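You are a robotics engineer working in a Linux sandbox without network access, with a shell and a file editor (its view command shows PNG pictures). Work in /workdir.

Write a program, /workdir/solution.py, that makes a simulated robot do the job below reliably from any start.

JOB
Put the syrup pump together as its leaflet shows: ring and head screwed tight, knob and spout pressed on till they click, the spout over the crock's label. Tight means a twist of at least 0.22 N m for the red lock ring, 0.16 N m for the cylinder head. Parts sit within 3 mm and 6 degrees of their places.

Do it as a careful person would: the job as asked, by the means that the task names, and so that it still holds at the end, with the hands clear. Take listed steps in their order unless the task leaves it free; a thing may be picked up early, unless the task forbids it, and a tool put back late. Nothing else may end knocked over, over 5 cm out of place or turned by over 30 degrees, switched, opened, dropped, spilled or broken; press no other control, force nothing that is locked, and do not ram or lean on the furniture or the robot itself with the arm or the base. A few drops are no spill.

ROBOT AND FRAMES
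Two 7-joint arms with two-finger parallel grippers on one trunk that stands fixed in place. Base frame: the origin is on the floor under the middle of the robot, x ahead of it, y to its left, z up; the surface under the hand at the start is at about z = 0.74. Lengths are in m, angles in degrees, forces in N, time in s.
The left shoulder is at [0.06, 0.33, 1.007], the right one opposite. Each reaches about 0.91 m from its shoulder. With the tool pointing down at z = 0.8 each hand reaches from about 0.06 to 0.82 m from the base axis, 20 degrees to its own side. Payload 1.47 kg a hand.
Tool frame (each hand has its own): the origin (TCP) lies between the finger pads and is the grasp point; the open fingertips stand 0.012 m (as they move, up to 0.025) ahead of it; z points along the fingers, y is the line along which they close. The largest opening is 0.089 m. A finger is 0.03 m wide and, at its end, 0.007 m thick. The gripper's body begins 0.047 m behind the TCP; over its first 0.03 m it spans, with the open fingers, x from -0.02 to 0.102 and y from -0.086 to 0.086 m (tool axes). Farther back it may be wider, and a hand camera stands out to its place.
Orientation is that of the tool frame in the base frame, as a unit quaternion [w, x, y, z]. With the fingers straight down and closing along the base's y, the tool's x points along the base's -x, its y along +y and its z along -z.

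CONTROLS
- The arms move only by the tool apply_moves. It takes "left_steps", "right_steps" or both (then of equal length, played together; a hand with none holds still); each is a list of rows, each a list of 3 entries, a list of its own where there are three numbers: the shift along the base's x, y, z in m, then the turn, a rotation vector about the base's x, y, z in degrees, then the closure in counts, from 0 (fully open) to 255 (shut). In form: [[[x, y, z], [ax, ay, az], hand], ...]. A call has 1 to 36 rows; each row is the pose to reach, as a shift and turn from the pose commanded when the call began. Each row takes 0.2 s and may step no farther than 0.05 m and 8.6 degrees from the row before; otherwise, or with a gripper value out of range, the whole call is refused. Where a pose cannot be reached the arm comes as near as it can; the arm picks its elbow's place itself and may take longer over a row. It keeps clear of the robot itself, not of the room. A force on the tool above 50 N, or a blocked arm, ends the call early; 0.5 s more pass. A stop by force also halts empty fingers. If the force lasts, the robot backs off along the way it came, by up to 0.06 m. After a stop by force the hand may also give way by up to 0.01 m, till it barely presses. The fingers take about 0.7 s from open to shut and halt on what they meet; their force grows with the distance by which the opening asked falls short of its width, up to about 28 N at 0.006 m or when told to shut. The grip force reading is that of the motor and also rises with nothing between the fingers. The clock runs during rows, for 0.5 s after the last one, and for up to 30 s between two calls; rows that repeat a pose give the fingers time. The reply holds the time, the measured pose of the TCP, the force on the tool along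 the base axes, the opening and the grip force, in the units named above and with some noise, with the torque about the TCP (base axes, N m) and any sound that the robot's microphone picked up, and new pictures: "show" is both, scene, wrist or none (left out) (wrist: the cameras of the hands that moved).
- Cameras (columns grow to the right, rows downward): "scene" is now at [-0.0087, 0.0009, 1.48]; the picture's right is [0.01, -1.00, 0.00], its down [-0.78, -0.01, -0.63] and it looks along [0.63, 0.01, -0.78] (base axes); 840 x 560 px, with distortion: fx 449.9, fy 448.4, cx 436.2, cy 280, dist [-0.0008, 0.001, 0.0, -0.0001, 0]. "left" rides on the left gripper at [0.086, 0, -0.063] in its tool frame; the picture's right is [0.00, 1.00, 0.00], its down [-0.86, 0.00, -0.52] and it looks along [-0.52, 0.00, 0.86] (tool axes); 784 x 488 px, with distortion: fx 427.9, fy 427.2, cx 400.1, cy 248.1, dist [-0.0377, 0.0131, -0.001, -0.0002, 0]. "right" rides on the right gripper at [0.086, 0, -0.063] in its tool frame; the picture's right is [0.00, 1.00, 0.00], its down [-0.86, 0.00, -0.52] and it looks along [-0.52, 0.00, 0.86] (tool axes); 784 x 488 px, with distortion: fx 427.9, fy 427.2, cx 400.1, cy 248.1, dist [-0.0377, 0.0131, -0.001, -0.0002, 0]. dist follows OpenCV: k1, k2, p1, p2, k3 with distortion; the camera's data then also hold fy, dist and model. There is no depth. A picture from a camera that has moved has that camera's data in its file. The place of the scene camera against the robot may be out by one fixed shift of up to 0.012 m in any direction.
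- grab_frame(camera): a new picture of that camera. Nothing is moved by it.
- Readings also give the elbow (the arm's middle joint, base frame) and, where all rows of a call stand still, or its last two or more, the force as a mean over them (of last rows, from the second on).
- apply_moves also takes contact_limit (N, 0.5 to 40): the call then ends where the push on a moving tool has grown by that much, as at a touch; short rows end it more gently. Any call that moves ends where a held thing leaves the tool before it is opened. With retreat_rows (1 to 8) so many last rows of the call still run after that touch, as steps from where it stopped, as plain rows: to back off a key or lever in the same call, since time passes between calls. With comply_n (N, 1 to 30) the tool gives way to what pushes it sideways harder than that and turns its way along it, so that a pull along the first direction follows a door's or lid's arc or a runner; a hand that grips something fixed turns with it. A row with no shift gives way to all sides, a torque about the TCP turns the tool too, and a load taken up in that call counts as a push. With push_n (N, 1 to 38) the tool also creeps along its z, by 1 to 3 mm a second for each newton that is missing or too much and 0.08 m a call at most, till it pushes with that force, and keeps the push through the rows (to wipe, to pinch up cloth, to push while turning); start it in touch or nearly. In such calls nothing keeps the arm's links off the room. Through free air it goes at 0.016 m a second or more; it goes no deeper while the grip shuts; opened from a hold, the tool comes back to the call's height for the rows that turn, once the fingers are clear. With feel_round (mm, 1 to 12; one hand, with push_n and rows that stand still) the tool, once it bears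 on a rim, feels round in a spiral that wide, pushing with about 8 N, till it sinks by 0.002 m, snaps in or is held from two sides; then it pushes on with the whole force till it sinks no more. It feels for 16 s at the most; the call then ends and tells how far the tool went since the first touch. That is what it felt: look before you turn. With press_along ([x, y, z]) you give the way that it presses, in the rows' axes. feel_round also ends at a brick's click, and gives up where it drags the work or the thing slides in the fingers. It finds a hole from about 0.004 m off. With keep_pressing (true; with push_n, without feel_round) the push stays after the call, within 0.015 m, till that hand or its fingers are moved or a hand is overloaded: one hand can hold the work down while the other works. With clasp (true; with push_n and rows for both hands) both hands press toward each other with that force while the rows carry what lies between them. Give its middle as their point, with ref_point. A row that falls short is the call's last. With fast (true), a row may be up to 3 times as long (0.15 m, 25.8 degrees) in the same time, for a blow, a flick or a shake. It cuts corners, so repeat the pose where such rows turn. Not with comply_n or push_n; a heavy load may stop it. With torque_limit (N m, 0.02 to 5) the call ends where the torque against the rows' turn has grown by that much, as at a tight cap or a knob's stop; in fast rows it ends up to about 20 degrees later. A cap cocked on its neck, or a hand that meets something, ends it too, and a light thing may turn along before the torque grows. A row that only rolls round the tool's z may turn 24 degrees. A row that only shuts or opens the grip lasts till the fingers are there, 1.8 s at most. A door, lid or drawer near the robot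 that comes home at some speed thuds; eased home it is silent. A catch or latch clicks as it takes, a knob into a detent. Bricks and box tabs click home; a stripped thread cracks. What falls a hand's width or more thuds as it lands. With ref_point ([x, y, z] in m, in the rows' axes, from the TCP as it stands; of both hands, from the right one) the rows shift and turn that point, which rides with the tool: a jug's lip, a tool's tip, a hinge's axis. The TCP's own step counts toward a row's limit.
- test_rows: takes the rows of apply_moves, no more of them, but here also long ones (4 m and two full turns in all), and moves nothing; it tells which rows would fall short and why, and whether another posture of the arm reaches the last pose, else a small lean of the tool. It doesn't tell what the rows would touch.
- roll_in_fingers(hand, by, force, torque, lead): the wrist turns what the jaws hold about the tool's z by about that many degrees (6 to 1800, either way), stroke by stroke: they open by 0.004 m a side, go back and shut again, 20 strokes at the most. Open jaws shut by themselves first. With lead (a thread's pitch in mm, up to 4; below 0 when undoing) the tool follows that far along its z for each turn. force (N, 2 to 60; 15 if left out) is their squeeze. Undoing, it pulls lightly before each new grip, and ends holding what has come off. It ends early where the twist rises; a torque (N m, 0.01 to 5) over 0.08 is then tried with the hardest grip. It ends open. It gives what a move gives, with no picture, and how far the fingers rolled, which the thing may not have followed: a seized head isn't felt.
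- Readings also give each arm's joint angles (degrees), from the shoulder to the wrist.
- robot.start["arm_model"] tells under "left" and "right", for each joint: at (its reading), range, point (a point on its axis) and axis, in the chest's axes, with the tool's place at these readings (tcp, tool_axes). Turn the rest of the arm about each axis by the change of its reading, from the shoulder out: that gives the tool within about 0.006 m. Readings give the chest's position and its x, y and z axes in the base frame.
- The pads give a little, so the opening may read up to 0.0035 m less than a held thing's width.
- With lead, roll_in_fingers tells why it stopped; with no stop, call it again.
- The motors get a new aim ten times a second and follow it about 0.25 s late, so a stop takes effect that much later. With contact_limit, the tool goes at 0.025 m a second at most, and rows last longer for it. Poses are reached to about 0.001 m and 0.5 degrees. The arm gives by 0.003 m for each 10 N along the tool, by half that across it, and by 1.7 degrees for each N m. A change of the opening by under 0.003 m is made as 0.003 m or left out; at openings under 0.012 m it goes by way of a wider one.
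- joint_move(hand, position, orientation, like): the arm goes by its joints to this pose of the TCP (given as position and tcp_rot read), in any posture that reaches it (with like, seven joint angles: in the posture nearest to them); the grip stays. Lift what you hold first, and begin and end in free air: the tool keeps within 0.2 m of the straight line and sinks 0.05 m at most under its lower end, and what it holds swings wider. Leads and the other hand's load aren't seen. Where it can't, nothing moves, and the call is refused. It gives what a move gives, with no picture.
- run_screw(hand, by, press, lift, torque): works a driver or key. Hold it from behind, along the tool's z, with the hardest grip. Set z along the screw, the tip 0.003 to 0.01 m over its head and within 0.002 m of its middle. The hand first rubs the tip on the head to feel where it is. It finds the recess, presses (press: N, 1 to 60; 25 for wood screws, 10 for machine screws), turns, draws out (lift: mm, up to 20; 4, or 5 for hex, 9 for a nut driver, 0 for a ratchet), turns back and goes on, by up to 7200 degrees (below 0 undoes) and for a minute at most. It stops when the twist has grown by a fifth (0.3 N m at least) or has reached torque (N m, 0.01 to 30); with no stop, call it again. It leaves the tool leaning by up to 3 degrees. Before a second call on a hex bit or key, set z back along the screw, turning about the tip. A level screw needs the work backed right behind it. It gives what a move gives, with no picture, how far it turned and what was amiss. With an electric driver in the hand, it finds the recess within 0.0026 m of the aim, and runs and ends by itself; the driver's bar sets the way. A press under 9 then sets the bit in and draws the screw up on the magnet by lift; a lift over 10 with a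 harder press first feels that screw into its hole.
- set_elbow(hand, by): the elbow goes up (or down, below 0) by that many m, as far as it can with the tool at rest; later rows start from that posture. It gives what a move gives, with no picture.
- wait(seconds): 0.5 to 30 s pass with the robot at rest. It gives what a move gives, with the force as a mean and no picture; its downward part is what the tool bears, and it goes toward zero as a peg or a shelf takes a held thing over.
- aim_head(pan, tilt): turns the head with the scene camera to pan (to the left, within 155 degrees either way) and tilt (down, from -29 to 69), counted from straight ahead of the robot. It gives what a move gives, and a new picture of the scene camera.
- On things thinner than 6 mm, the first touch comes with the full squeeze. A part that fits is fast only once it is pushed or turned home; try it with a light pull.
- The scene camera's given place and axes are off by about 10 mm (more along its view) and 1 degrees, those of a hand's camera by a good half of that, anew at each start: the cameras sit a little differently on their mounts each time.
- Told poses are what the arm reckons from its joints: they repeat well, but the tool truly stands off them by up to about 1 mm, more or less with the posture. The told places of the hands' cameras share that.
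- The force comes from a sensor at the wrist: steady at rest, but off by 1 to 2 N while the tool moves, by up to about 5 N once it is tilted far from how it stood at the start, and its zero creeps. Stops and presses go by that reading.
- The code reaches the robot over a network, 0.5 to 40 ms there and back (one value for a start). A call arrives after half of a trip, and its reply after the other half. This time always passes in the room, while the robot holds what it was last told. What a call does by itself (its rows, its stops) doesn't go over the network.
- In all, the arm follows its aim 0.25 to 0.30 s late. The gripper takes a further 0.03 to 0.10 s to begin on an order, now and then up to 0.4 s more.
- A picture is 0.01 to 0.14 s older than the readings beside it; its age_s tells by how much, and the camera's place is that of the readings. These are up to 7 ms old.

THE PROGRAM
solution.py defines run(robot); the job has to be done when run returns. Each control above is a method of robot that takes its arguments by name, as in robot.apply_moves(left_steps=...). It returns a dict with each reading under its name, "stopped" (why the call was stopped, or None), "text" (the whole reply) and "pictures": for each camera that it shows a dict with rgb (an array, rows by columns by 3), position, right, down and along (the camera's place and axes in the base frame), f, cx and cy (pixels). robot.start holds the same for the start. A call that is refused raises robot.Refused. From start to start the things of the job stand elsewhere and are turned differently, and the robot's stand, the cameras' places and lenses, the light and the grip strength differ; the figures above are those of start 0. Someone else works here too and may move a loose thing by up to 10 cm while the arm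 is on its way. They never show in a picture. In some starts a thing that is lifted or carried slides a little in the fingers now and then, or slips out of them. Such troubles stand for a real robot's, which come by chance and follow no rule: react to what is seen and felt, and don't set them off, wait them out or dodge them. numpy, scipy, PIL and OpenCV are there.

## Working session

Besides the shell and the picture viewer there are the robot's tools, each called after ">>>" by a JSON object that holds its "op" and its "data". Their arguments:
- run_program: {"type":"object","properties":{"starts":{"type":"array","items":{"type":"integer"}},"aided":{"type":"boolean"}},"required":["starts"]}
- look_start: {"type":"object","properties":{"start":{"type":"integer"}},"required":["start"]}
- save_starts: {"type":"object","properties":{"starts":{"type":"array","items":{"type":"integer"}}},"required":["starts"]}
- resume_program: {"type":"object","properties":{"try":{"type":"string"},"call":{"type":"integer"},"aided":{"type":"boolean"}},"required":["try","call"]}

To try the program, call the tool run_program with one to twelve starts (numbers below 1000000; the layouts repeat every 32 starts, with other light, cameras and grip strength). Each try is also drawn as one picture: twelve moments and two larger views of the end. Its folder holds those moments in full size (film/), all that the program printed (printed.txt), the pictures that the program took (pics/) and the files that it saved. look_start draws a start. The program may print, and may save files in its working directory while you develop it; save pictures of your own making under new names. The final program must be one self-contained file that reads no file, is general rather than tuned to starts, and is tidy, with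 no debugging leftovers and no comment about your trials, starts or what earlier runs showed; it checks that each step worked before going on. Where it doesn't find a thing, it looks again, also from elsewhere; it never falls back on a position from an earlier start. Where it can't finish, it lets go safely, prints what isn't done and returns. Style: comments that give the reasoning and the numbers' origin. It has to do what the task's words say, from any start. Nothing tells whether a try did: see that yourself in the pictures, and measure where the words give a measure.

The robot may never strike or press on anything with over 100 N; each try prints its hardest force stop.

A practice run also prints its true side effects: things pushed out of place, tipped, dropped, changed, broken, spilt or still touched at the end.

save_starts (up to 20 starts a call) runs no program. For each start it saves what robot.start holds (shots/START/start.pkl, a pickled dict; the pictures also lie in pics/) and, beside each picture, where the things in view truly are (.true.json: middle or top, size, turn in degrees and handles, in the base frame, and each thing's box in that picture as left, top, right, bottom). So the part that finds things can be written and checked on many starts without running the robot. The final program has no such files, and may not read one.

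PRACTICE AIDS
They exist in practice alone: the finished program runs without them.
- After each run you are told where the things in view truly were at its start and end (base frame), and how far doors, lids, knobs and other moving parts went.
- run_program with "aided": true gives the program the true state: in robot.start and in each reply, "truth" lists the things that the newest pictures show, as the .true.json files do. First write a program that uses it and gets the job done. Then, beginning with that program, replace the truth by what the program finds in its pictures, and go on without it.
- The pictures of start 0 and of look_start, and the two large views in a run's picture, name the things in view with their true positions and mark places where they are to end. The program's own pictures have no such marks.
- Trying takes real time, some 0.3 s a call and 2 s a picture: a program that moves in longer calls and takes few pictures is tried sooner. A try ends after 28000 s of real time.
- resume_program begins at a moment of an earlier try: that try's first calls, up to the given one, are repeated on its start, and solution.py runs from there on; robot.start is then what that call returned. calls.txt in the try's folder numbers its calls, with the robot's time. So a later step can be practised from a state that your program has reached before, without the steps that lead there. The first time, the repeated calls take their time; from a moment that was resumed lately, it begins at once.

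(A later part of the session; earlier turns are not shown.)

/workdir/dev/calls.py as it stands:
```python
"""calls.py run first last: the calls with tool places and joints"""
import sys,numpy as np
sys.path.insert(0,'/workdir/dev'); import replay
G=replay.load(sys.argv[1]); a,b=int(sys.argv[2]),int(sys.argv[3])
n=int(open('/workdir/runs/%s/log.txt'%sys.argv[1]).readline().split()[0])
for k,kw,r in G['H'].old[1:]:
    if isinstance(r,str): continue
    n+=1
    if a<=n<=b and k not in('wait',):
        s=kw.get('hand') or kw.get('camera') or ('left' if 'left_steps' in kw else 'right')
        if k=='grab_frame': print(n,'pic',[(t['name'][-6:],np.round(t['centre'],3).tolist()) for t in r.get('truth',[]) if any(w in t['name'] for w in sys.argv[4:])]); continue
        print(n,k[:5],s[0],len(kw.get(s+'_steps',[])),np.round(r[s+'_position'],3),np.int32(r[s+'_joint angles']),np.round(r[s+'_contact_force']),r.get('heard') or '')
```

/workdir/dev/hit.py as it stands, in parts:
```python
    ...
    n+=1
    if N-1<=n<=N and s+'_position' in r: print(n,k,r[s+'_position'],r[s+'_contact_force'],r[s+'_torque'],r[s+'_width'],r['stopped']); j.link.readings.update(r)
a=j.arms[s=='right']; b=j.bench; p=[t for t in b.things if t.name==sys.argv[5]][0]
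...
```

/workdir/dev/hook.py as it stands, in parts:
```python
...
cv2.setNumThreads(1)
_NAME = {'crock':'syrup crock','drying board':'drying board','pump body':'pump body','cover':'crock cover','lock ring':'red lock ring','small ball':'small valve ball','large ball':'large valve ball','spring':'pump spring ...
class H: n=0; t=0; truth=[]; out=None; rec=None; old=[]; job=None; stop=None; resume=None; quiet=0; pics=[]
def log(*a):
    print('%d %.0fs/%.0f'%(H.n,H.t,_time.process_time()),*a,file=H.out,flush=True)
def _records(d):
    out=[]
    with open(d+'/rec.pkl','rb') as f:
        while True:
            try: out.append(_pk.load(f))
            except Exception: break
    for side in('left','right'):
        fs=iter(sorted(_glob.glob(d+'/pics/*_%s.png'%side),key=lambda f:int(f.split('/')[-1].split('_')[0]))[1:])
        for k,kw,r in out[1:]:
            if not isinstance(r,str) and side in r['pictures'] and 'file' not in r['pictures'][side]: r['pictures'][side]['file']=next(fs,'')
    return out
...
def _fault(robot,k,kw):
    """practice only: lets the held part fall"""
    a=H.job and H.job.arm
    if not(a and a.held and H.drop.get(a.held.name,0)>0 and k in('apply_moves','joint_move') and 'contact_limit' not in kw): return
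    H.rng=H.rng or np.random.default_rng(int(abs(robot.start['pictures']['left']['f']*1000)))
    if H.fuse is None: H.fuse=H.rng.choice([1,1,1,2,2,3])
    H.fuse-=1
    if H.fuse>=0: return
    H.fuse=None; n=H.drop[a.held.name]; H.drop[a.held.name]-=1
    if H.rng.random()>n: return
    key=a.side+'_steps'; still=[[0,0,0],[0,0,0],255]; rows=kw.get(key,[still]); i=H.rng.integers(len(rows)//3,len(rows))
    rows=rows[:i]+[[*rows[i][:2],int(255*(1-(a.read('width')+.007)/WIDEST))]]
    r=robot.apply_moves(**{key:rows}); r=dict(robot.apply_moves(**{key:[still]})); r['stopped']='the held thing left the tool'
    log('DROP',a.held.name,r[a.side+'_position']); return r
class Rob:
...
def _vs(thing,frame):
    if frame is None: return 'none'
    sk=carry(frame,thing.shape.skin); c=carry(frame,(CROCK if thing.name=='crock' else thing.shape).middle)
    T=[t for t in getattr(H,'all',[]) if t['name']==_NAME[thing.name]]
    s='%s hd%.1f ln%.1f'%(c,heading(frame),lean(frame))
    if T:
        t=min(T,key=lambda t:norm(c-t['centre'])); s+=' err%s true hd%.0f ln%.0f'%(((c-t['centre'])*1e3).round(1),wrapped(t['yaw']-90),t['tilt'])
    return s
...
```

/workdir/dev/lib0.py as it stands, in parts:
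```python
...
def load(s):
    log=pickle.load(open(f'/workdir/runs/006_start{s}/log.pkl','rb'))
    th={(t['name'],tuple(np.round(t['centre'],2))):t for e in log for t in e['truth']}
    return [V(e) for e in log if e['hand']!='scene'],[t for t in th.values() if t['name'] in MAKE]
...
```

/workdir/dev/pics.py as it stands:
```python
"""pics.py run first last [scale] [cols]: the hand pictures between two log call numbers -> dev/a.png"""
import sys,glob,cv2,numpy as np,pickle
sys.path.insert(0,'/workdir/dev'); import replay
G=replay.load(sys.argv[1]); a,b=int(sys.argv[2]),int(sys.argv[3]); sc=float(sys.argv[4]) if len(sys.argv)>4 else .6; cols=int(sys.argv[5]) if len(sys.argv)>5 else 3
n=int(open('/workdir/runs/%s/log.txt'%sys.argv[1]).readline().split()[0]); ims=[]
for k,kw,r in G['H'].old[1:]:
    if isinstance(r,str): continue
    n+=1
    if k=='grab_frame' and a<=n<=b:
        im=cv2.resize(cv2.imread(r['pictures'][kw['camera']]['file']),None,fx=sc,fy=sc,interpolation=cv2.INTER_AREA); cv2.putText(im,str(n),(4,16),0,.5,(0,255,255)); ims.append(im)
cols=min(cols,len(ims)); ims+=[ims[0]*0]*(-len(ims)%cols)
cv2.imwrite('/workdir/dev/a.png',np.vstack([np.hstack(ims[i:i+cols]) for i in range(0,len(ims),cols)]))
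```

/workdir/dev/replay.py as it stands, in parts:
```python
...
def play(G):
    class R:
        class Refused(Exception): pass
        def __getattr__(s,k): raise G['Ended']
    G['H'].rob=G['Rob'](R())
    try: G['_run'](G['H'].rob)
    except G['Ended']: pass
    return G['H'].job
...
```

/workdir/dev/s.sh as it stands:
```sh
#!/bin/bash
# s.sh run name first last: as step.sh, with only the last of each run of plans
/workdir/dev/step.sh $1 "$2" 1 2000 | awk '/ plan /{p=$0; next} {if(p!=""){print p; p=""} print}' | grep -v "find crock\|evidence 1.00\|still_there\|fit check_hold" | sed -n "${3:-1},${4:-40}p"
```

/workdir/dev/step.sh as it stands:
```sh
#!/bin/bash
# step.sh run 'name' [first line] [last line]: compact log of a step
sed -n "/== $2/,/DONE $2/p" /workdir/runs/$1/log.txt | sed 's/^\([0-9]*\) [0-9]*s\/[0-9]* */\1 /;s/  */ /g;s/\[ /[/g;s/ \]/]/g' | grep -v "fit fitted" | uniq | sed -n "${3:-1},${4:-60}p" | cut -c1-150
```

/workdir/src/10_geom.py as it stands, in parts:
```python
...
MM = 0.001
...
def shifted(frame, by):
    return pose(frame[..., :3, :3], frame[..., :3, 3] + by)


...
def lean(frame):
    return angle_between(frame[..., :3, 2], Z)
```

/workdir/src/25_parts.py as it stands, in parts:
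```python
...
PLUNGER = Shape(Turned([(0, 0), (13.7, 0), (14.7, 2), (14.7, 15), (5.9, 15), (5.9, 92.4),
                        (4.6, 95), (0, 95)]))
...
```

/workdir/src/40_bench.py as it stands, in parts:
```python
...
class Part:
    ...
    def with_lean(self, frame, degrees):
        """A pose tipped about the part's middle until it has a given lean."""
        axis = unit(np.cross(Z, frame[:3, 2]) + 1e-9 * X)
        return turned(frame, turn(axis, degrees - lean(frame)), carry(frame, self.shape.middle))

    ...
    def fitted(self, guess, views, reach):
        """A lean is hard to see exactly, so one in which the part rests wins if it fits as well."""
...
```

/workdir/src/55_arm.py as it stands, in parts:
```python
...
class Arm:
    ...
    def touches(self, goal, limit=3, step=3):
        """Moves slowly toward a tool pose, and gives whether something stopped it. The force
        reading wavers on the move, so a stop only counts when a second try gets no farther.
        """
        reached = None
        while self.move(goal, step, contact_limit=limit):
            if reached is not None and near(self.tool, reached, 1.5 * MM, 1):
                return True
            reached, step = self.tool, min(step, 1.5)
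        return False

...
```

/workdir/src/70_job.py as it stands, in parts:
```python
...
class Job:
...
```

```bash
cd /workdir; export OMP_NUM_THREADS=1 OPENBLAS_NUM_THREADS=1; cp -r src dev/src_v5; ls runs/039_start136/snap*; cat > dev/spr.py <<'E'
import sys,io,numpy as np,glob,re
sys.path.insert(0,'/workdir/dev'); import replay
run=sys.argv[1]
n=[int(l.split()[0]) for l in open('/workdir/runs/%s/log.txt'%run) if '== spring' in l][0]
G=replay.load(run,n,True); G['H'].out=io.StringIO(); G['H'].stop='plunger'; globals().update({k:v for k,v in G.items() if not k.startswith('__')})
old=Job.locate
def loc(j,thing,views):
    before=thing.pose; r=old(j,thing,views)
    if thing.name=='spring':
        print('result',_vs(thing,thing.pose)); f0=thing.pose
        for d in (-13,-6.5,0,6.5,13):
            for dl in (-8,0,8):
                g=thing.with_lean(shifted(f0,d*MM*f0[:3,2]),lean(f0)+dl)
                f,m=thing.fitted(g,views,6); print('  ',d,dl,'m%.2f'%m,_vs(thing,f))
    return r
Job.locate=loc
replay.play(G)
E
python dev/spr.py 039_start136 | cut -c1-100 | awk '/result/{print; n=0; next} {print | "sort -k3 -r | head -4"; if(++n==15) close("sort -k3 -r | head -4")}'
```

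```text
runs/039_start136/snap1016.pkl
runs/039_start136/snap1018.pkl
runs/039_start136/snap117.pkl
runs/039_start136/snap157.pkl
runs/039_start136/snap261.pkl
runs/039_start136/snap363.pkl
runs/039_start136/snap398.pkl
runs/039_start136/snap659.pkl
runs/039_start136/snap68.pkl
runs/039_start136/snap701.pkl
runs/039_start136/snap72.pkl
runs/039_start136/snap814.pkl
runs/039_start136/snap856.pkl
result [ 0.765 -0.149  0.767] hd-91.8 ln62.7 err[ 1.1 12.7 -4.6] true hd-120 ln54
   13 -8 m0.67 [ 0.764 -0.164  0.772] hd-89.4 ln54.0 err[-0.2 -2.   0. ] true hd-120 ln54
   13 0 m0.66 [ 0.764 -0.164  0.772] hd-89.6 ln54.2 err[-0.1 -1.8  0.1] true hd-120 ln54
   6.5 -8 m0.60 [ 0.764 -0.158  0.768] hd-88.3 ln51.8 err[-0.1  4.4 -4.4] true hd-120 ln54
   0 -8 m0.57 [ 0.764 -0.153  0.764] hd-89.3 ln53.7 err[-0.2  9.5 -8.5] true hd-120 ln54
result [ 0.765 -0.15   0.767] hd-92.1 ln63.3 err[ 0.9 11.4 -3.9] true hd-121 ln55
spring: it stuck 28 mm short of its seat
   13 -8 m0.65 [ 0.764 -0.163  0.771] hd-90.8 ln53.5 err[ 0.5 -1.7  0.1] true hd-121 ln55
   13 8 m0.63 [ 0.765 -0.162  0.771] hd-91.9 ln54.9 err[ 0.6 -0.7 -0.3] true hd-121 ln55
   13 0 m0.63 [ 0.765 -0.162  0.771] hd-91.9 ln54.9 err[ 0.6 -0.7 -0.3] true hd-121 ln55
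result [ 0.765 -0.151  0.77 ] hd-92.7 ln57.2 err[ 1.1 10.3 -1.5] true hd-121 ln55
spring: it stuck 27 mm short of its seat
   13 8 m0.65 [ 0.765 -0.162  0.772] hd-91.9 ln54.8 err[ 0.5 -0.9  0.6] true hd-121 ln55
   13 -8 m0.65 [ 0.764 -0.163  0.772] hd-91.7 ln53.4 err[ 0.4 -1.5  0.6] true hd-121 ln55
   13 0 m0.65 [ 0.764 -0.162  0.772] hd-92.3 ln55.3 err[ 0.5 -1.3  1. ] true hd-121 ln55
result [ 0.768 -0.164  0.768] hd-91.4 ln60.5 err[ 0.1 -3.8 -2.7] true hd-121 ln56
spring: it stuck 31 mm short of its seat
   -6.5 0 m0.44 [ 0.768 -0.161  0.767] hd-91.6 ln60.3 err[ 0.3 -0.5 -3.6] true hd-121 ln56
   -13 -8 m0.42 [ 0.769 -0.151  0.763] hd-89.9 ln56.9 err[ 1.1  8.8 -8.3] true hd-121 ln56
   0 0 m0.41 [ 0.768 -0.164  0.771] hd-91.4 ln60.5 err[ 0.1 -3.9 -0.2] true hd-121 ln56
result [ 0.77  -0.161  0.767] hd-87.5 ln63.9 err[ 1.6 -2.8 -3.1] true hd-120 ln57
   0 0 m0.56 [ 0.768 -0.16   0.771] hd-91.9 ln57.3 err[-0.2 -1.5  0.9] true hd-120 ln57
   0 -8 m0.56 [ 0.768 -0.16   0.771] hd-91.9 ln57.1 err[-0.2 -1.6  1. ] true hd-120 ln57
   6.5 -8 m0.46 [ 0.768 -0.163  0.773] hd-91.9 ln56.9 err[-0.3 -5.1  3.2] true hd-120 ln57
   -6.5 0 m0.45 [ 0.768 -0.153  0.767] hd-91.6 ln58.4 err[ 0.   4.6 -3.2] true hd-120 ln57
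result [ 0.768 -0.159  0.769] hd-91.3 ln57.7 err[ 0.  -0.8 -0.7] true hd-120 ln57
   0 0 m0.64 [ 0.768 -0.159  0.77 ] hd-90.7 ln55.7 err[-0.1 -0.8 -0.2] true hd-120 ln57
   6.5 -8 m0.64 [ 0.768 -0.159  0.77 ] hd-90.7 ln55.5 err[-0.1 -0.9 -0. ] true hd-120 ln57
   6.5 0 m0.63 [ 0.768 -0.16   0.77 ] hd-91.2 ln56.8 err[-0.2 -1.7  0.5] true hd-120 ln57
   0 8 m0.63 [ 0.768 -0.16   0.77 ] hd-91.2 ln56.8 err[-0.2 -1.5  0.3] true hd-120 ln57
```

```bash
cd /workdir; export OMP_NUM_THREADS=1 OPENBLAS_NUM_THREADS=1; python dev/calls.py 039_start136 271 279; dev/s.sh 039_start136 'small ball' 15 36; dev/s.sh 039_start136 collar 14 60 | cut -c1-150; cat dev/plan.py
```

```text
271 pic []
272 apply l 15 [0.613 0.146 0.879] [17 26  1 96  0 57 19] [ 0. -0. -0.] 
273 apply l 1 [0.613 0.146 0.879] [17 26  1 96  0 57 19] [ 0. -0. -0.] 
274 apply l 11 [0.575 0.146 0.882] [ 18  19   1 107  -1  53  20] [5. 0. 2.] 
275 apply l 1 [0.575 0.146 0.882] [ 18  19   1 106  -1  53  20] [ 0. -0. -0.] 
276 apply l 4 [0.572 0.146 0.914] [ 17  16   2 104   0  58  20] [ 0. -0. -0.] 
277 apply l 3 [0.572 0.146 0.944] [ 17  14   2 102   0  62  20] [ 0.  0. -0.] 
278 apply l 1 [0.572 0.146 0.944] [ 17  14   2 102   0  62  20] [ 0. -0. -0.] 
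279 apply l 5 [0.575 0.146 0.96 ] [21 15 -1 98  0 66 58] [-0. -0. -1.] 
304 plan none
304 bearing w22 0.8 left pad[0. 0. 13.] pick hd1 ln0 place hd1 ln0
304 plan w13 7.1 left pad[-12. -0. 21.] pick hd-30 ln22 place hd76 ln22
304 bearing w22 0.8 left pad[0. 0. 13.] pick hd1 ln0 place hd1 ln0
310 measure crock m0.51 [0.645 0.148 0.791] hd-178.8 ln0.0 err[-0.9 1.7 1.] true hd-179 ln0
310 fit sight m0.50 [0.1 -0.7 -0.] [0.7 0.2 1.4]
315 touches reach_for False [0.1 0.1 -0.2] [0.3 0.1 -0.5]
327 measure crock m0.50 [0.614 0.148 0.791] hd-178.8 ln0.0 err[-1.4 1.7 1.1] true hd-179 ln0
327 fit sight m0.50 [-0.5 -0.8 0.] [0.8 -0.3 1.6]
327 plan w13 6.9 left pad[-12. -0. 21.] pick hd-30 ln22 place hd76 ln22
334 measure small ball m0.58 [0.79 0.189 0.746] hd-0.1 ln0.0 err[1.6 -0.4 0.1] true hd33 ln0
334 plan w13 6.8 left pad[-12. -0. 21.] pick hd-30 ln22 place hd-14 ln22
339 touches take False [-0. -0. 0.1] [-0.7 0.4 -0.5]
341 taken w 0.0127 27.7
348 hold [0.534 0.146 0.957] hd-142.6 ln14.7 err[-0.7 -0.2 -0.6] true hd87 ln14
348 measure crock m0.53 [0.614 0.148 0.791] hd-179.0 ln0.0 err[-1.3 1.6 0.8] true hd-179 ln0
350 touches aim False [0.2 -0.5 0.6] [-0.5 0.1 -0.4]
352 hold [0.564 0.146 0.892] hd-179.4 ln0.1 err[0.2 0.4 -0.5] true hd49 ln0
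352 fit opening_for m0.47 [0. -0. 0.2] [-0.2 -0.1 1.8]
356 touches put_on False [0.3 -0.4 -0.1] [-0.4 0.1 -0.3]
363 measure crock m0.49 [0.614 0.148 0.791] hd-178.9 ln0.0 err[-1.3 1.6 0.9] true hd-179 ln0
363 fit sight m0.43 [-0. -0. 0.] [0.3 -0.2 -0.1]
856 measure crock m0.45 [0.617 0.146 0.791] hd179.7 ln0.0 err[2.2 0.4 0.5] true hd-179 ln0
856 fit sight m0.55 [-0.1 -0.2 -0.] [0.5 -1. 0.3]
856 DONE collar [0.657 0.146 0.886] hd179.7 ln0.0 err[0.2 1.2 0.] true hd164 ln0
856 == collar
856 plan w26 3.5 left pad[0. 0. 20.] pick hd-123 ln0 place hd15 ln0
864 measure collar m0.62 [0.497 -0.155 0.746] hd-142.8 ln0.0 err[1.2 -0.4 0.5] true hd-66 ln0
864 plan w26 3.4 left pad[0. 0. 20.] pick hd-113 ln0 place hd-135 ln0
869 touches take False [-0. 0. -0.3] [0.5 -0.1 -0.1]
871 taken w 0.0252 27.8
873 STOP stopped (left hand): the held thing left the tool; the commanded pose is now the measured one
873 HEARD thud
873 TROUBLE collar it slipped out of the fingers @ assemble put_on aim look_closely go swing_over
885 == collar
896 find collar m0.53 [0.68 -0.07 0.76] hd-6.5 ln90.0 err[1.5 -1.6 -0.5] true hd173 ln90
896 find collar m0.06 [0.504 0.122 0.746] hd62.2 ln90.0 err[-153.5 -23. -139.9] true hd164 ln0
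896 plan none
896 bearing w22 5.8 left pad[0. 0. 13.] pick hd-0 ln0 place hd-0 ln0
896 plan none
896 TROUBLE collar no hand can get at it @ assemble take approach make_plan
909 == collar
920 find collar m0.51 [0.679 -0.069 0.761] hd-6.9 ln90.0 err[1.3 -0.9 -0.3] true hd173 ln90
920 find collar m0.51 [0.679 -0.069 0.76] hd-7.3 ln90.0 err[1.3 -0.8 -0.6] true hd173 ln90
920 plan none
920 bearing w22 5.9 left pad[0. 0. 13.] pick hd-0 ln0 place hd-0 ln0
920 plan none
920 TROUBLE collar no hand can get at it @ assemble take approach make_plan
933 == collar
944 find collar m0.50 [0.679 -0.069 0.76] hd172.9 ln90.0 err[1.3 -0.7 -1.3] true hd173 ln90
944 find collar m0.51 [0.679 -0.069 0.759] hd-7.2 ln90.0 err[1.4 -0.6 -1.9] true hd173 ln90
944 plan none
944 bearing w22 5.9 left pad[0. 0. 13.] pick hd-0 ln0 place hd-0 ln0
944 plan none
944 TROUBLE collar no hand can get at it @ assemble take approach make_plan
957 == collar
968 find collar m0.50 [0.679 -0.069 0.76] hd-7.1 ln90.0 err[1.3 -0.8 -1.1] true hd173 ln90
968 find collar m0.50 [0.679 -0.069 0.759] hd-7.2 ln90.0 err[1.4 -0.7 -1.5] true hd173 ln90
968 plan none
968 bearing w22 5.9 left pad[0. 0. 13.] pick hd-0 ln0 place hd-0 ln0
968 plan none
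968 TROUBLE collar no hand can get at it @ assemble take approach make_plan
981 == collar
992 find collar m0.49 [0.679 -0.069 0.759] hd-7.2 ln90.0 err[1.3 -0.7 -2.] true hd173 ln90
992 find collar m0.50 [0.679 -0.069 0.759] hd-7.2 ln90.0 err[1.3 -0.6 -2.4] true hd173 ln90
992 plan none
992 bearing w22 5.9 left pad[0. 0. 13.] pick hd-0 ln0 place hd-0 ln0
992 plan none
992 TROUBLE collar no hand can get at it @ assemble take approach make_plan
"""plan.py run snap part [failures]"""
import sys,time,numpy as np
sys.path.insert(0,'/workdir/dev'); import replay
G,j=replay.at(sys.argv[1],int(sys.argv[2])); p=[t for t in j.bench.things if t.name==sys.argv[3]][0]
if sys.argv[4:]: j.failures=[(j.arm,np.eye(4))]
t=time.time(); print(j.make_plan(p),G['_plan'](j.plan),time.time()-t)
```

```bash
cd /workdir; export OMP_NUM_THREADS=1 OPENBLAS_NUM_THREADS=1; cat > dev/slides.py <<'E'
"""slides.py: each slide of the crock: what the hand did, and what the crock did"""
import sys,glob,pickle,numpy as np
from scipy.spatial.transform import Rotation as R
np.set_printoptions(suppress=True,precision=0)
for d in sorted(glob.glob('/workdir/runs/'+sys.argv[1])):
    rec=[]
    try:
        with open(d+'/rec.pkl','rb') as f:
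            while True: rec.append(pickle.load(f))
    except Exception: pass
    rec=[x for x in rec if not isinstance(x[2],str)]
    def crock(idx):
        for i in idx:
            for t in rec[i][2].get('truth') or []:
                if t['name']=='syrup crock': return np.r_[np.array(t['centre'][:2])*1e3,t['yaw']]
    for i,(k,kw,r) in enumerate(rec):
        if kw.get('contact_limit')==12:
            side='left' if 'left_steps' in kw else 'right'; row=kw[side+'_steps'][-1]
            if abs(row[0][2])>.004: continue
            a,b=crock(range(i,0,-1)),crock(range(i,len(rec)))
            if a is None or b is None: continue
            p0=rec[i-1][2][side+'_position']
            print(d[-12:],i,'w%.0f'%(r[side+'_width']*1e3),'ask',np.r_[np.array(row[0][:2])*1e3,row[1][2]],'hand',np.subtract(r[side+'_position'],p0)*1e3,'crock',b-a,'F',np.array(r[side+'_contact_force']),'T',r[side+'_torque'],(r['stopped'] or '')[:20],rec[i+1][2].get('heard'))
E
python dev/slides.py '0[23]*'
```

```text
s/027_start0 517 w22 ask [-80.  -0.   0.] hand [-78.  -0.   0.] crock [0. 0. 0.] F [4. 1. 0.] T [-0.02, -0.03, 0.03]  None
/027_start13 628 w22 ask [-80.  -0.   0.] hand [-78.   1.  -0.] crock [0. 0. 0.] F [4. 0. 0.] T [0.05, -0.06, -0.02]  None
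/027_start13 688 w22 ask [-0. 62.  0.] hand [-0. 59.  1.] crock [0. 0. 0.] F [ 0. -3.  0.] T [-0.23, 0.05, -0.06]  None
/027_start13 689 w21 ask [-0. 62.  1.] hand [ 0. 61. -0.] crock [0. 0. 0.] F [-0. -4.  2.] T [-0.2, -0.01, -0.15]  None
/028_start11 688 w21 ask [  7. -26.  30.] hand [  6. -27.   0.] crock [0. 0. 0.] F [-2.  1.  1.] T [-0.09, 0.1, -0.27]  None
/028_start20 827 w22 ask [-45.  13.  16.] hand [-43.  13.   1.] crock [0. 0. 0.] F [3. 1. 0.] T [0.02, -0.01, -0.09]  None
/028_start20 828 w22 ask [-43.  12.  14.] hand [-42.  11.  -1.] crock [0. 0. 0.] F [4. 1. 1.] T [-0.04, -0.11, -0.09]  None
/029_start18 621 w22 ask [-40.  -1.   0.] hand [-38.  -2.   0.] crock [0. 0. 0.] F [5. 0. 0.] T [-0.12, 0.01, 0.0]  None
/029_start30 608 w22 ask [-21.  36.  -0.] hand [-21.  33.   1.] crock [0. 0. 0.] F [ 2. -4.  0.] T [-0.21, 0.04, -0.14]  None
/029_start30 609 w22 ask [-19.  37.   0.] hand [-20.  37.  -0.] crock [0. 0. 0.] F [ 2. -4.  0.] T [-0.16, 0.02, -0.15]  None
/029_start30 692 w22 ask [50. 30. -0.] hand [48. 29.  0.] crock [0. 0. 0.] F [-3. -3.  1.] T [0.08, 0.07, -0.06]  None
/030_start34 749 w21 ask [  5. -27.  30.] hand [  5. -27.   0.] crock [0. 0. 0.] F [ 2. -3. -0.] T [0.07, 0.01, -0.26]  None
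/030_start36 584 w22 ask [-40.  -0.   0.] hand [-38.   0.   0.] crock [0. 0. 0.] F [ 4. -0. -0.] T [0.0, -0.12, 0.03]  None
/030_start40 300 w22 ask [-40.   0.  -0.] hand [-39.   2.   1.] crock [0. 0. 0.] F [ 3. -0. -0.] T [0.15, -0.12, -0.01]  None
/030_start42 423 w22 ask [-1. 29.  0.] hand [ 0. 27.  0.] crock [0. 0. 0.] F [ 0. -3.  1.] T [-0.18, -0.02, -0.12]  None
/031_start86 724 w22 ask [ 0. 60. -0.] hand [ 1. 57.  0.] crock [0. 0. 0.] F [-0. -4.  0.] T [-0.09, 0.05, -0.16]  None
/031_start86 725 w22 ask [ 0. 63.  0.] hand [ 0. 63. -0.] crock [0. 0. 0.] F [-0. -4.  0.] T [-0.1, 0.03, -0.13]  None
/031_start91 114 w22 ask [-21.  37.   0.] hand [-20.  34.   2.] crock [0. 0. 0.] F [ 1. -4.  2.] T [-0.32, 0.02, -0.09]  None
/031_start91 115 w22 ask [-21.  36.   0.] hand [-21.  36.  -1.] crock [0. 0. 0.] F [ 2. -4.  3.] T [-0.5, 0.02, -0.03]  None
/032_start74 195 w5 ask [26. 62. -0.] hand [25. 61. -0.] crock [0. 0. 0.] F [-1. -3. -1.] T [0.09, 0.05, -0.25]  None
/032_start74 196 w5 ask [25. 60.  1.] hand [25. 60.  0.] crock [0. 0. 0.] F [-2. -4. -1.] T [0.13, 0.0, -0.28]  None
/032_start83 205 w5 ask [ 10.  72. -30.] hand [10. 72. -0.] crock [0. 0. 0.] F [ 1. -1.  0.] T [0.1, -0.08, 0.18]  None
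/034_start74 1239 w22 ask [-73.   3.  30.] hand [-72.   3.   0.] crock [0. 0. 0.] F [2. 1. 0.] T [-0.11, -0.24, -0.14]  None
/034_start83 496 w22 ask [25. 35. -0.] hand [23. 33.  0.] crock [0. 0. 0.] F [-4. -3.  2.] T [-0.19, 0.02, -0.16]  None
/034_start83 497 w22 ask [27. 37.  0.] hand [27. 36. -0.] crock [0. 0. 0.] F [-4. -4.  2.] T [-0.18, 0.03, -0.17]  None
/035_start66 851 w21 ask [  6. -27.  30.] hand [  6. -27.   0.] crock [0. 0. 0.] F [ 2. -2.  0.] T [0.0, 0.01, -0.33]  None
/035_start81 403 w22 ask [  0. -50.  -0.] hand [  1. -48.   1.] crock [0. 0. 0.] F [1. 4. 4.] T [0.32, 0.2, 0.16]  None
/035_start83 369 w22 ask [50. -0. -0.] hand [49.  0.  1.] crock [0. 0. 0.] F [-4.  0.  2.] T [0.06, 0.02, 0.03]  None
036_start116 685 w22 ask [-45.  13.  16.] hand [-43.  12.   2.] crock [0. 0. 0.] F [5. 1. 0.] T [-0.02, -0.11, -0.12]  None
036_start116 686 w22 ask [-43.  13.  15.] hand [-43.  13.  -1.] crock [0. 0. 0.] F [5. 1. 2.] T [-0.12, -0.04, -0.11]  None
036_start118 698 w22 ask [ 0. 60.  0.] hand [ 0. 56.  1.] crock [0. 0. 0.] F [ 1. -4. -1.] T [-0.34, 0.21, -0.2]  None
036_start118 699 w22 ask [ 0. 64.  1.] hand [ 0. 65. -0.] crock [0. 0. 0.] F [ 1. -3. -0.] T [-0.16, 0.13, -0.17]  None
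036_start123 151 w22 ask [-15.  49. -16.] hand [-13.  46.   1.] crock [0. 0. 0.] F [ 0. -3.  1.] T [-0.22, -0.02, -0.05]  None
036_start123 152 w22 ask [-16.  49. -14.] hand [-16.  49.   1.] crock [0. 0. 0.] F [-0. -4.  4.] T [-0.37, 0.01, -0.04]  None
039_start126 632 w22 ask [-21.  37.  -0.] hand [-20.  35.   1.] crock [0. 0. 0.] F [ 2. -4. -0.] T [-0.19, 0.0, -0.13]  None
039_start126 633 w22 ask [-20.  35.   0.] hand [-20.  34.  -1.] crock [0. 0. 0.] F [ 3. -4.  1.] T [-0.22, 0.0, -0.16]  None
039_start126 726 w22 ask [25. 35. -0.] hand [25. 33.  0.] crock [0. 0. 0.] F [-2. -3. -0.] T [-0.13, -0.01, -0.2]  None
039_start126 727 w22 ask [26. 37.  1.] hand [25. 36.  0.] crock [0. 0. 0.] F [-2. -4.  1.] T [-0.15, 0.06, -0.17]  None
039_start128 661 w22 ask [-79.   0.  -0.] hand [-78.   0.  -0.] crock [0. 0. 0.] F [4. 1. 0.] T [-0.11, -0.13, -0.03]  None
039_start136 274 w22 ask [-40.   0.  -0.] hand [-38.   0.   3.] crock [0. 0. 0.] F [5. 0. 2.] T [0.05, -0.09, 0.0]  None
039_start136 317 w22 ask [-40.  -0.  -0.] hand [-37.   0.   1.] crock [0. 0. 0.] F [ 5. -0.  0.] T [-0.02, -0.19, 0.03]  None
```

```bash
cd /workdir; export OMP_NUM_THREADS=1 OPENBLAS_NUM_THREADS=1; sed -i "s/for t in rec\[i\]\[2\].get('truth') or \[\]:/for t in (rec[i][0]=='grab_frame' and rec[i][2].get('truth')) or []:/" dev/slides.py; python dev/slides.py '0[23]*' | awk '{k=$1; n=$2; if(k==pk && n==pn+1){printf " (x2)"} else {printf "\n%s",substr($0,1,88)}; pk=k; pn=n}'
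```

```text
s/027_start0 517 w22 ask [-80.  -0.   0.] hand [-78.  -0.   0.] crock [-77.  -2.  -2.] F
/027_start13 628 w22 ask [-80.  -0.   0.] hand [-78.   1.  -0.] crock [-74.  -1.  -1.] F
/027_start13 688 w22 ask [-0. 62.  0.] hand [-0. 59.  1.] crock [ -1. 105. -14.] F [ 0.  (x2)
/028_start11 688 w21 ask [  7. -26.  30.] hand [  6. -27.   0.] crock [  3. -17.  11.] F
/028_start20 827 w22 ask [-45.  13.  16.] hand [-43.  13.   1.] crock [-78.   5.  21.] F (x2)
/029_start18 621 w22 ask [-40.  -1.   0.] hand [-38.  -2.   0.] crock [-32.   0.   0.] F
/029_start30 608 w22 ask [-21.  36.  -0.] hand [-21.  33.   1.] crock [-36.  64.  -4.] F (x2)
/029_start30 692 w22 ask [50. 30. -0.] hand [48. 29.  0.] crock [43. 28.  0.] F [-3. -3.
/030_start34 749 w21 ask [  5. -27.  30.] hand [  5. -27.   0.] crock [  3. -15.  10.] F
/030_start36 584 w22 ask [-40.  -0.   0.] hand [-38.   0.   0.] crock [-35.  -1.  -2.] F
/030_start40 300 w22 ask [-40.   0.  -0.] hand [-39.   2.   1.] crock [-33.   2.  -1.] F
/030_start42 423 w22 ask [-1. 29.  0.] hand [ 0. 27.  0.] crock [ 0. 23. -2.] F [ 0. -3.
/031_start86 724 w22 ask [ 0. 60. -0.] hand [ 1. 57.  0.] crock [  1. 114.  -4.] F [-0.  (x2)
/031_start91 114 w22 ask [-21.  37.   0.] hand [-20.  34.   2.] crock [-22.  55.  -8.] F (x2)
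/032_start74 195 w5 ask [26. 62. -0.] hand [25. 61. -0.] crock [ 50. 120.   0.] F [-1. - (x2)
/032_start83 205 w5 ask [ 10.  72. -30.] hand [10. 72. -0.] crock [  1.  31. -30.] F [ 1
/034_start74 1239 w22 ask [-73.   3.  30.] hand [-72.   3.   0.] crock [-74.  26.  22.] 
/034_start83 496 w22 ask [25. 35. -0.] hand [23. 33.  0.] crock [48. 64. -3.] F [-4. -3. (x2)
/035_start66 851 w21 ask [  6. -27.  30.] hand [  6. -27.   0.] crock [  3. -15.  10.] F
/035_start81 403 w22 ask [  0. -50.  -0.] hand [  1. -48.   1.] crock [  1. -42.   1.] F
/035_start83 369 w22 ask [50. -0. -0.] hand [49.  0.  1.] crock [47.  2. -1.] F [-4.  0.
036_start116 685 w22 ask [-45.  13.  16.] hand [-43.  12.   2.] crock [-79.   6.  23.] F (x2)
036_start118 698 w22 ask [ 0. 60.  0.] hand [ 0. 56.  1.] crock [  1. 114.  -2.] F [ 1.  (x2)
036_start123 151 w22 ask [-15.  49. -16.] hand [-13.  46.   1.] crock [-20.  64. -20.] F (x2)
039_start126 632 w22 ask [-21.  37.  -0.] hand [-20.  35.   1.] crock [-36.  65.  -3.] F (x2)
039_start126 726 w22 ask [25. 35. -0.] hand [25. 33.  0.] crock [46. 66. -2.] F [-2. -3. (x2)
039_start128 661 w22 ask [-79.   0.  -0.] hand [-78.   0.  -0.] crock [-74.   1.  -1.] F
039_start136 274 w22 ask [-40.   0.  -0.] hand [-38.   0.   3.] crock [-14.  -1.  -1.] F
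039_start136 317 w22 ask [-40.  -0.  -0.] hand [-37.   0.   1.] crock [-31.   0.   0.] F
```

```bash
cd /workdir; export OMP_NUM_THREADS=1 OPENBLAS_NUM_THREADS=1; python dev/pics.py 039_start136 886 893 1 2
```

```text
(no output)
```

View /workdir/dev/a.png

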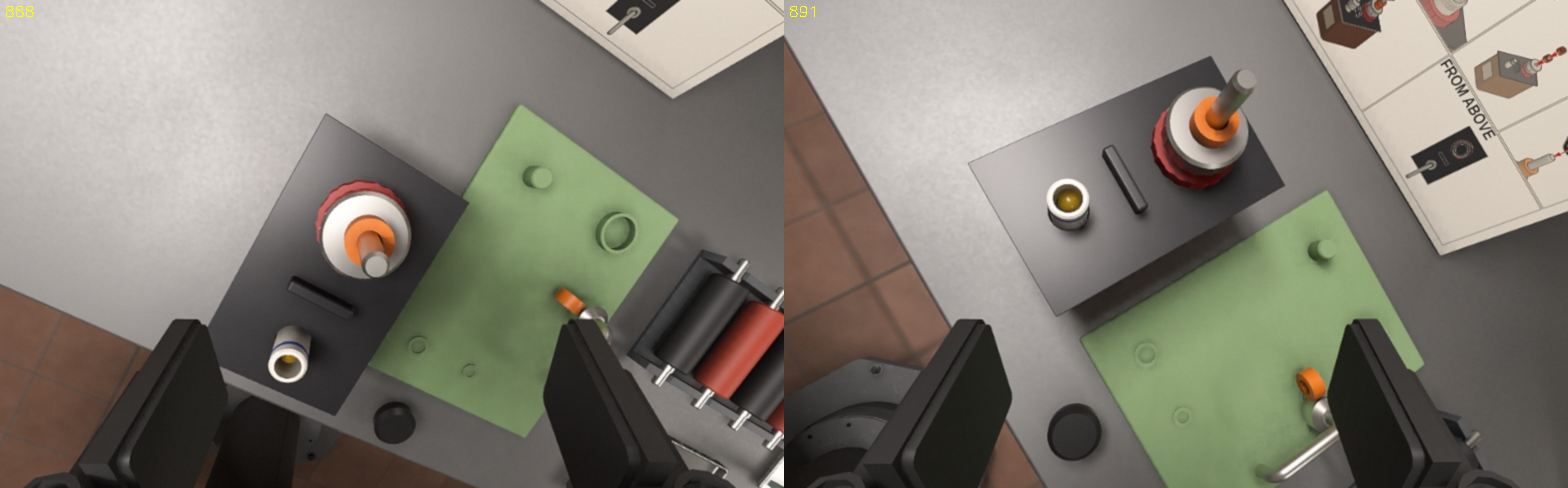

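```bash
cd /workdir; export OMP_NUM_THREADS=1 OPENBLAS_NUM_THREADS=1; dev/s.sh 039_start124 spout 1 200 | grep -v "measure crock\|fit sight" | sed -n '1,48p' | cut -c1-130; dev/s.sh 039_start124 spout 1 300 | grep "bearing\|TROUBLE\|HEARD"; for r in runs/039_*; do echo "$r $(dev/s.sh $(basename $r) spout 1 300 | grep -A12 'bearing w12' | grep 'bearing\|push\|HEARD' | sed -E 's/^[0-9]+ //; s/place.*//; s/\[0\.[^]]*\] \[/[/' | head -7| tr '\n' '|')"; done
```

```text
660 == spout
660 plan none
660 bearing none
660 plan w12 2.5 right pad[0. 0. 15.] pick hd0 ln2 place hd-90 ln2
666 measure spout m0.50 [0.592 -0.245 0.773] hd179.9 ln3.1 err[0.8 -0.1 -2.1] true hd-180 ln3
666 plan w30 1.5 right pad[0. 0. 18.] pick hd-0 ln10 place hd-90 ln10
671 touches take False [0.3 -0.1 0.8] [0.6 -0.2 0.5]
673 taken w 0.0297 27.4
678 touches set_down True [0.2 -0.1 2.7] [1.3 0.4 0.5]
681 plan w12 4.6 right pad[0. 0. 20.] pick hd-90 ln19 place hd8 ln22
688 measure spout m0.44 [0.625 -0.28 0.773] hd-89.9 ln2.8 err[0.3 0.4 -2.] true hd-90 ln3
688 plan w12 4.3 right pad[0. 0. 20.] pick hd-90 ln20 place hd8 ln22
693 touches take False [0.3 0.1 -0.1] [0.6 0. -0.2]
695 taken w 0.0117 28.0
703 hold [0.68 -0.014 1.026] hd44.1 ln15.3 err[1.1 0.2 -2.4] true hd45 ln16
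705 touches aim False [-0.5 -0.2 -1.6] [0.9 0.3 -0.4]
707 hold [0.765 0.012 0.912] hd8.4 ln0.4 err[0.6 0.5 -1.4] true hd8 ln1
707 fit opening_for m0.34 [0. -0. -0.] [-0.3 -1.2 -0.1]
711 touches feel_into False [-0.3 0.1 -0.7] [0.7 0.1 -0.5]
712 touches put_on False [0.1 0.1 0.4] [0.3 0.1 -0.3]
715 bearing w12 2.7 right pad[-5. -0. 19.] pick hd8 ln30 place hd8 ln30
727 touches reach_for False [0.1 0. 0.6] [0.5 -0.1 0.]
731 push 14 [0.741 0.008 0.909] [4.2 0.3 12.2]
732 push 20 [0.743 0.008 0.908] [3.4 0.2 19.4]
733 push 26 [0.744 0.009 0.907] [3.5 -0.4 26.]
734 push 32 [0.746 0.009 0.907] [2.6 -1.2 31.9]
735 STOP stopped in row 8 (right hand): the arm was blocked (hand on something outside); the commanded pose is now the measured on
735 TROUBLE spout stopped in row 8 (right hand): the arm was blocked (hand on something outside); the commanded pose is now the me
750 == spout
750 bearing w12 7.6 left pad[-5. -0. 19.] pick hd8 ln30 place hd8 ln30
764 touches reach_for False [0.3 0.4 -0.5] [-2.2 0.1 -1.4]
768 push 14 [0.743 0.008 0.908] [-0.1 1.4 11.5]
769 push 20 [0.744 0.008 0.907] [1.4 1.6 18.1]
770 push 26 [0.746 0.008 0.906] [1.6 1.9 24.3]
771 push 32 [0.747 0.008 0.905] [0.1 3.2 30.]
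772 STOP stopped in row 8 (left hand): the arm was blocked (hand on something outside); the commanded pose is now the measured one
772 TROUBLE spout stopped in row 8 (left hand): the arm was blocked (hand on something outside); the commanded pose is now the mea
787 == spout
787 bearing w12 12.8 left pad[-5. -0. 19.] pick hd8 ln30 place hd8 ln30
800 touches reach_for False [0. -0.1 -0.2] [-2.4 0.2 -1.5]
804 push 14 [0.742 0.007 0.908] [-0.1 2.2 11.]
805 push 20 [0.744 0.008 0.907] [1.8 2.2 18.6]
806 push 26 [0.745 0.008 0.907] [0.8 2.8 24.3]
807 push 32 [0.746 0.008 0.906] [-2.7 3.8 30.8]
808 STOP stopped in row 8 (left hand): the arm was blocked (hand on something outside); the commanded pose is now the measured one
808 TROUBLE spout stopped in row 8 (left hand): the arm was blocked (hand on something outside); the commanded pose is now the mea
823 == spout
823 bearing w12 17.6 right pad[-5. -0. 19.] pick hd8 ln30 place hd8 ln30
660 bearing none
715 bearing w12 2.7 right pad[-5. -0. 19.] pick hd8 ln30 place hd8 ln30
735 TROUBLE spout stopped in row 8 (right hand): the arm was blocked (hand on something outside); the commanded pose is now the measured one @ assembl
750 bearing w12 7.6 left pad[-5. -0. 19.] pick hd8 ln30 place hd8 ln30
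772 TROUBLE spout stopped in row 8 (left hand): the arm was blocked (hand on something outside); the commanded pose is now the measured one @ assemble
787 bearing w12 12.8 left pad[-5. -0. 19.] pick hd8 ln30 place hd8 ln30
808 TROUBLE spout stopped in row 8 (left hand): the arm was blocked (hand on something outside); the commanded pose is now the measured one @ assemble
823 bearing w12 17.6 right pad[-5. -0. 19.] pick hd8 ln30 place hd8 ln30
845 TROUBLE spout stopped in row 8 (right hand): the arm was blocked (hand on something outside); the commanded pose is now the measured one @ assembl
860 bearing w12 22.7 right pad[-0. 0. 20.] pick hd8 ln22 place hd8 ln22
877 HEARD snap
runs/039_start119 bearing w12 0.9 left pad[0. 0. 15.] pick hd12 ln0 |push 14 [-3.7 2. 13.6]|push 20 [-3.5 2.9 20.2]|HEARD snap|push 26 [-4.7 1.6 25.8]|
runs/039_start124 bearing w12 2.7 right pad[-5. -0. 19.] pick hd8 ln30 |push 14 [4.2 0.3 12.2]|push 20 [3.4 0.2 19.4]|push 26 [3.5 -0.4 26.]|push 32 [2.6 -1.2 31.9]|bearing w12 7.6 left pad[-5. -0. 19.] pick hd8 ln30 |push 14 [-0.1 1.4 11.5]|
runs/039_start125 bearing w12 1.0 right pad[0. 0. 15.] pick hd1 ln0 |push 14 [-2.8 -2.4 15.]|push 20 [-3.2 -3.2 20.2]|HEARD snap|push 26 [-4.8 -3.5 26.5]|
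runs/039_start126 bearing w12 0.9 left pad[0. 0. 15.] pick hd-5 ln0 |push 14 [-2.2 -0.5 14.5]|push 20 [-2.2 0.5 18.7]|HEARD snap|push 26 [-6.1 1. 26.2]|
runs/039_start128 bearing w12 0.9 right pad[0. 0. 15.] pick hd-1 ln0 |push 14 [-2.6 -2.2 15.1]|HEARD snap|push 20 [-4.9 -3.2 19.9]|
runs/039_start129 bearing w12 0.9 right pad[0. 0. 15.] pick hd8 ln0 |push 14 [-3. -3. 15.6]|push 20 [-3.7 -3.8 19.8]|HEARD snap|push 26 [-5.1 -5.6 26.9]|
runs/039_start132 
runs/039_start133 bearing w12 0.7 right pad[0. 0. 15.] pick hd-1 ln0 |push 14 [-1.4 -3.1 14.1]|push 20 [-2.4 -4.1 20.8]|HEARD snap|push 26 [-4.3 -4.7 26.7]|
runs/039_start134 bearing w12 0.7 left pad[0. 0. 15.] pick hd-10 ln0 |push 14 [-2.2 1. 14.9]|HEARD snap|push 20 [-3.7 2.6 20.3]|
runs/039_start135 bearing w12 0.7 left pad[0. 0. 15.] pick hd-0 ln0 |push 14 [-2.1 2.4 14.6]|HEARD snap|push 20 [-5.5 3.8 20.1]|
runs/039_start136 
runs/039_start145 bearing w12 0.9 right pad[0. 0. 15.] pick hd-0 ln0 |push 14 [-2.9 -3.4 13.7]|push 20 [-2.2 -3.4 17.3]|push 26 [-4.4 -6.1 25.4]|HEARD snap|push 32 [-5.7 -7.4 31.9]|
```

```bash
cd /workdir; export OMP_NUM_THREADS=1 OPENBLAS_NUM_THREADS=1; cat > dev/rod.py <<'E'
import sys,io,numpy as np,glob,re
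sys.path.insert(0,'/workdir/dev'); import replay
run=sys.argv[1]
n=[int(l.split()[0]) for l in open('/workdir/runs/%s/log.txt'%run) if '== plunger' in l][0]
G=replay.load(run,n,True); G['H'].out=io.StringIO(); globals().update({k:v for k,v in G.items() if not k.startswith('__')})
old=G['fit']
def f(shape,guess,views,slack,reach=6,others=(),**k):
    r=old(shape,guess,views,slack,reach,others,**k)
    if sys._getframe(1).f_code.co_name=='sight' and shape is PLUNGER:
        p=H.job.bench.plunger; print(sys.argv[1],'m%.2f'%r[1],_vs(p,r[0]))
        for re_ in (8,12):
            a=old(shape,guess,views,(5,5,.02,1,1,1),re_,others,pivot=7.5*MM*Z); print('   ',re_,'m%.2f'%a[1],_vs(p,a[0]))
        raise Ended
    return r
G['fit']=f
replay.play(G)
E
for s in 132 136 133 126; do python dev/rod.py 039_start$s; done
```

```text
039_start132 m0.13 [0.654 0.066 0.888] hd-179.0 ln0.3 err[-4.6  0.4 -1.1] true hd-119 ln7
    8 m0.15 [0.654 0.065 0.888] hd-179.1 ln3.3 err[-5.3 -1.5 -1.3] true hd-119 ln7
    12 m0.51 [0.658 0.065 0.888] hd-178.9 ln6.5 err[-0.8 -0.9 -1.1] true hd-119 ln7
039_start136 m0.44 [0.658 0.147 0.888] hd-178.9 ln0.5 err[0.5 0.1 0. ] true hd114 ln1
    8 m0.44 [0.658 0.147 0.888] hd-178.9 ln0.5 err[0.5 0.2 0. ] true hd114 ln1
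    12 m0.44 [0.658 0.147 0.888] hd-178.9 ln0.5 err[0.5 0.1 0. ] true hd114 ln1
039_start133 m0.47 [0.611 0.01  0.888] hd179.3 ln1.3 err[-0.4 -0.3 -0.1] true hd13 ln1
    8 m0.47 [0.611 0.01  0.888] hd179.3 ln1.4 err[-0.4 -0.3 -0.1] true hd13 ln1
    12 m0.47 [0.611 0.01  0.888] hd179.3 ln1.4 err[-0.4 -0.3 -0.1] true hd13 ln1
039_start126 m0.39 [0.616 0.112 0.887] hd180.0 ln1.1 err[ 1.   0.5 -0.5] true hd-116 ln1
    8 m0.37 [0.616 0.111 0.887] hd180.0 ln1.3 err[ 0.7  0.5 -0.6] true hd-116 ln1
    12 m0.36 [0.616 0.112 0.887] hd180.0 ln1.3 err[ 0.8  0.5 -0.7] true hd-116 ln1
```

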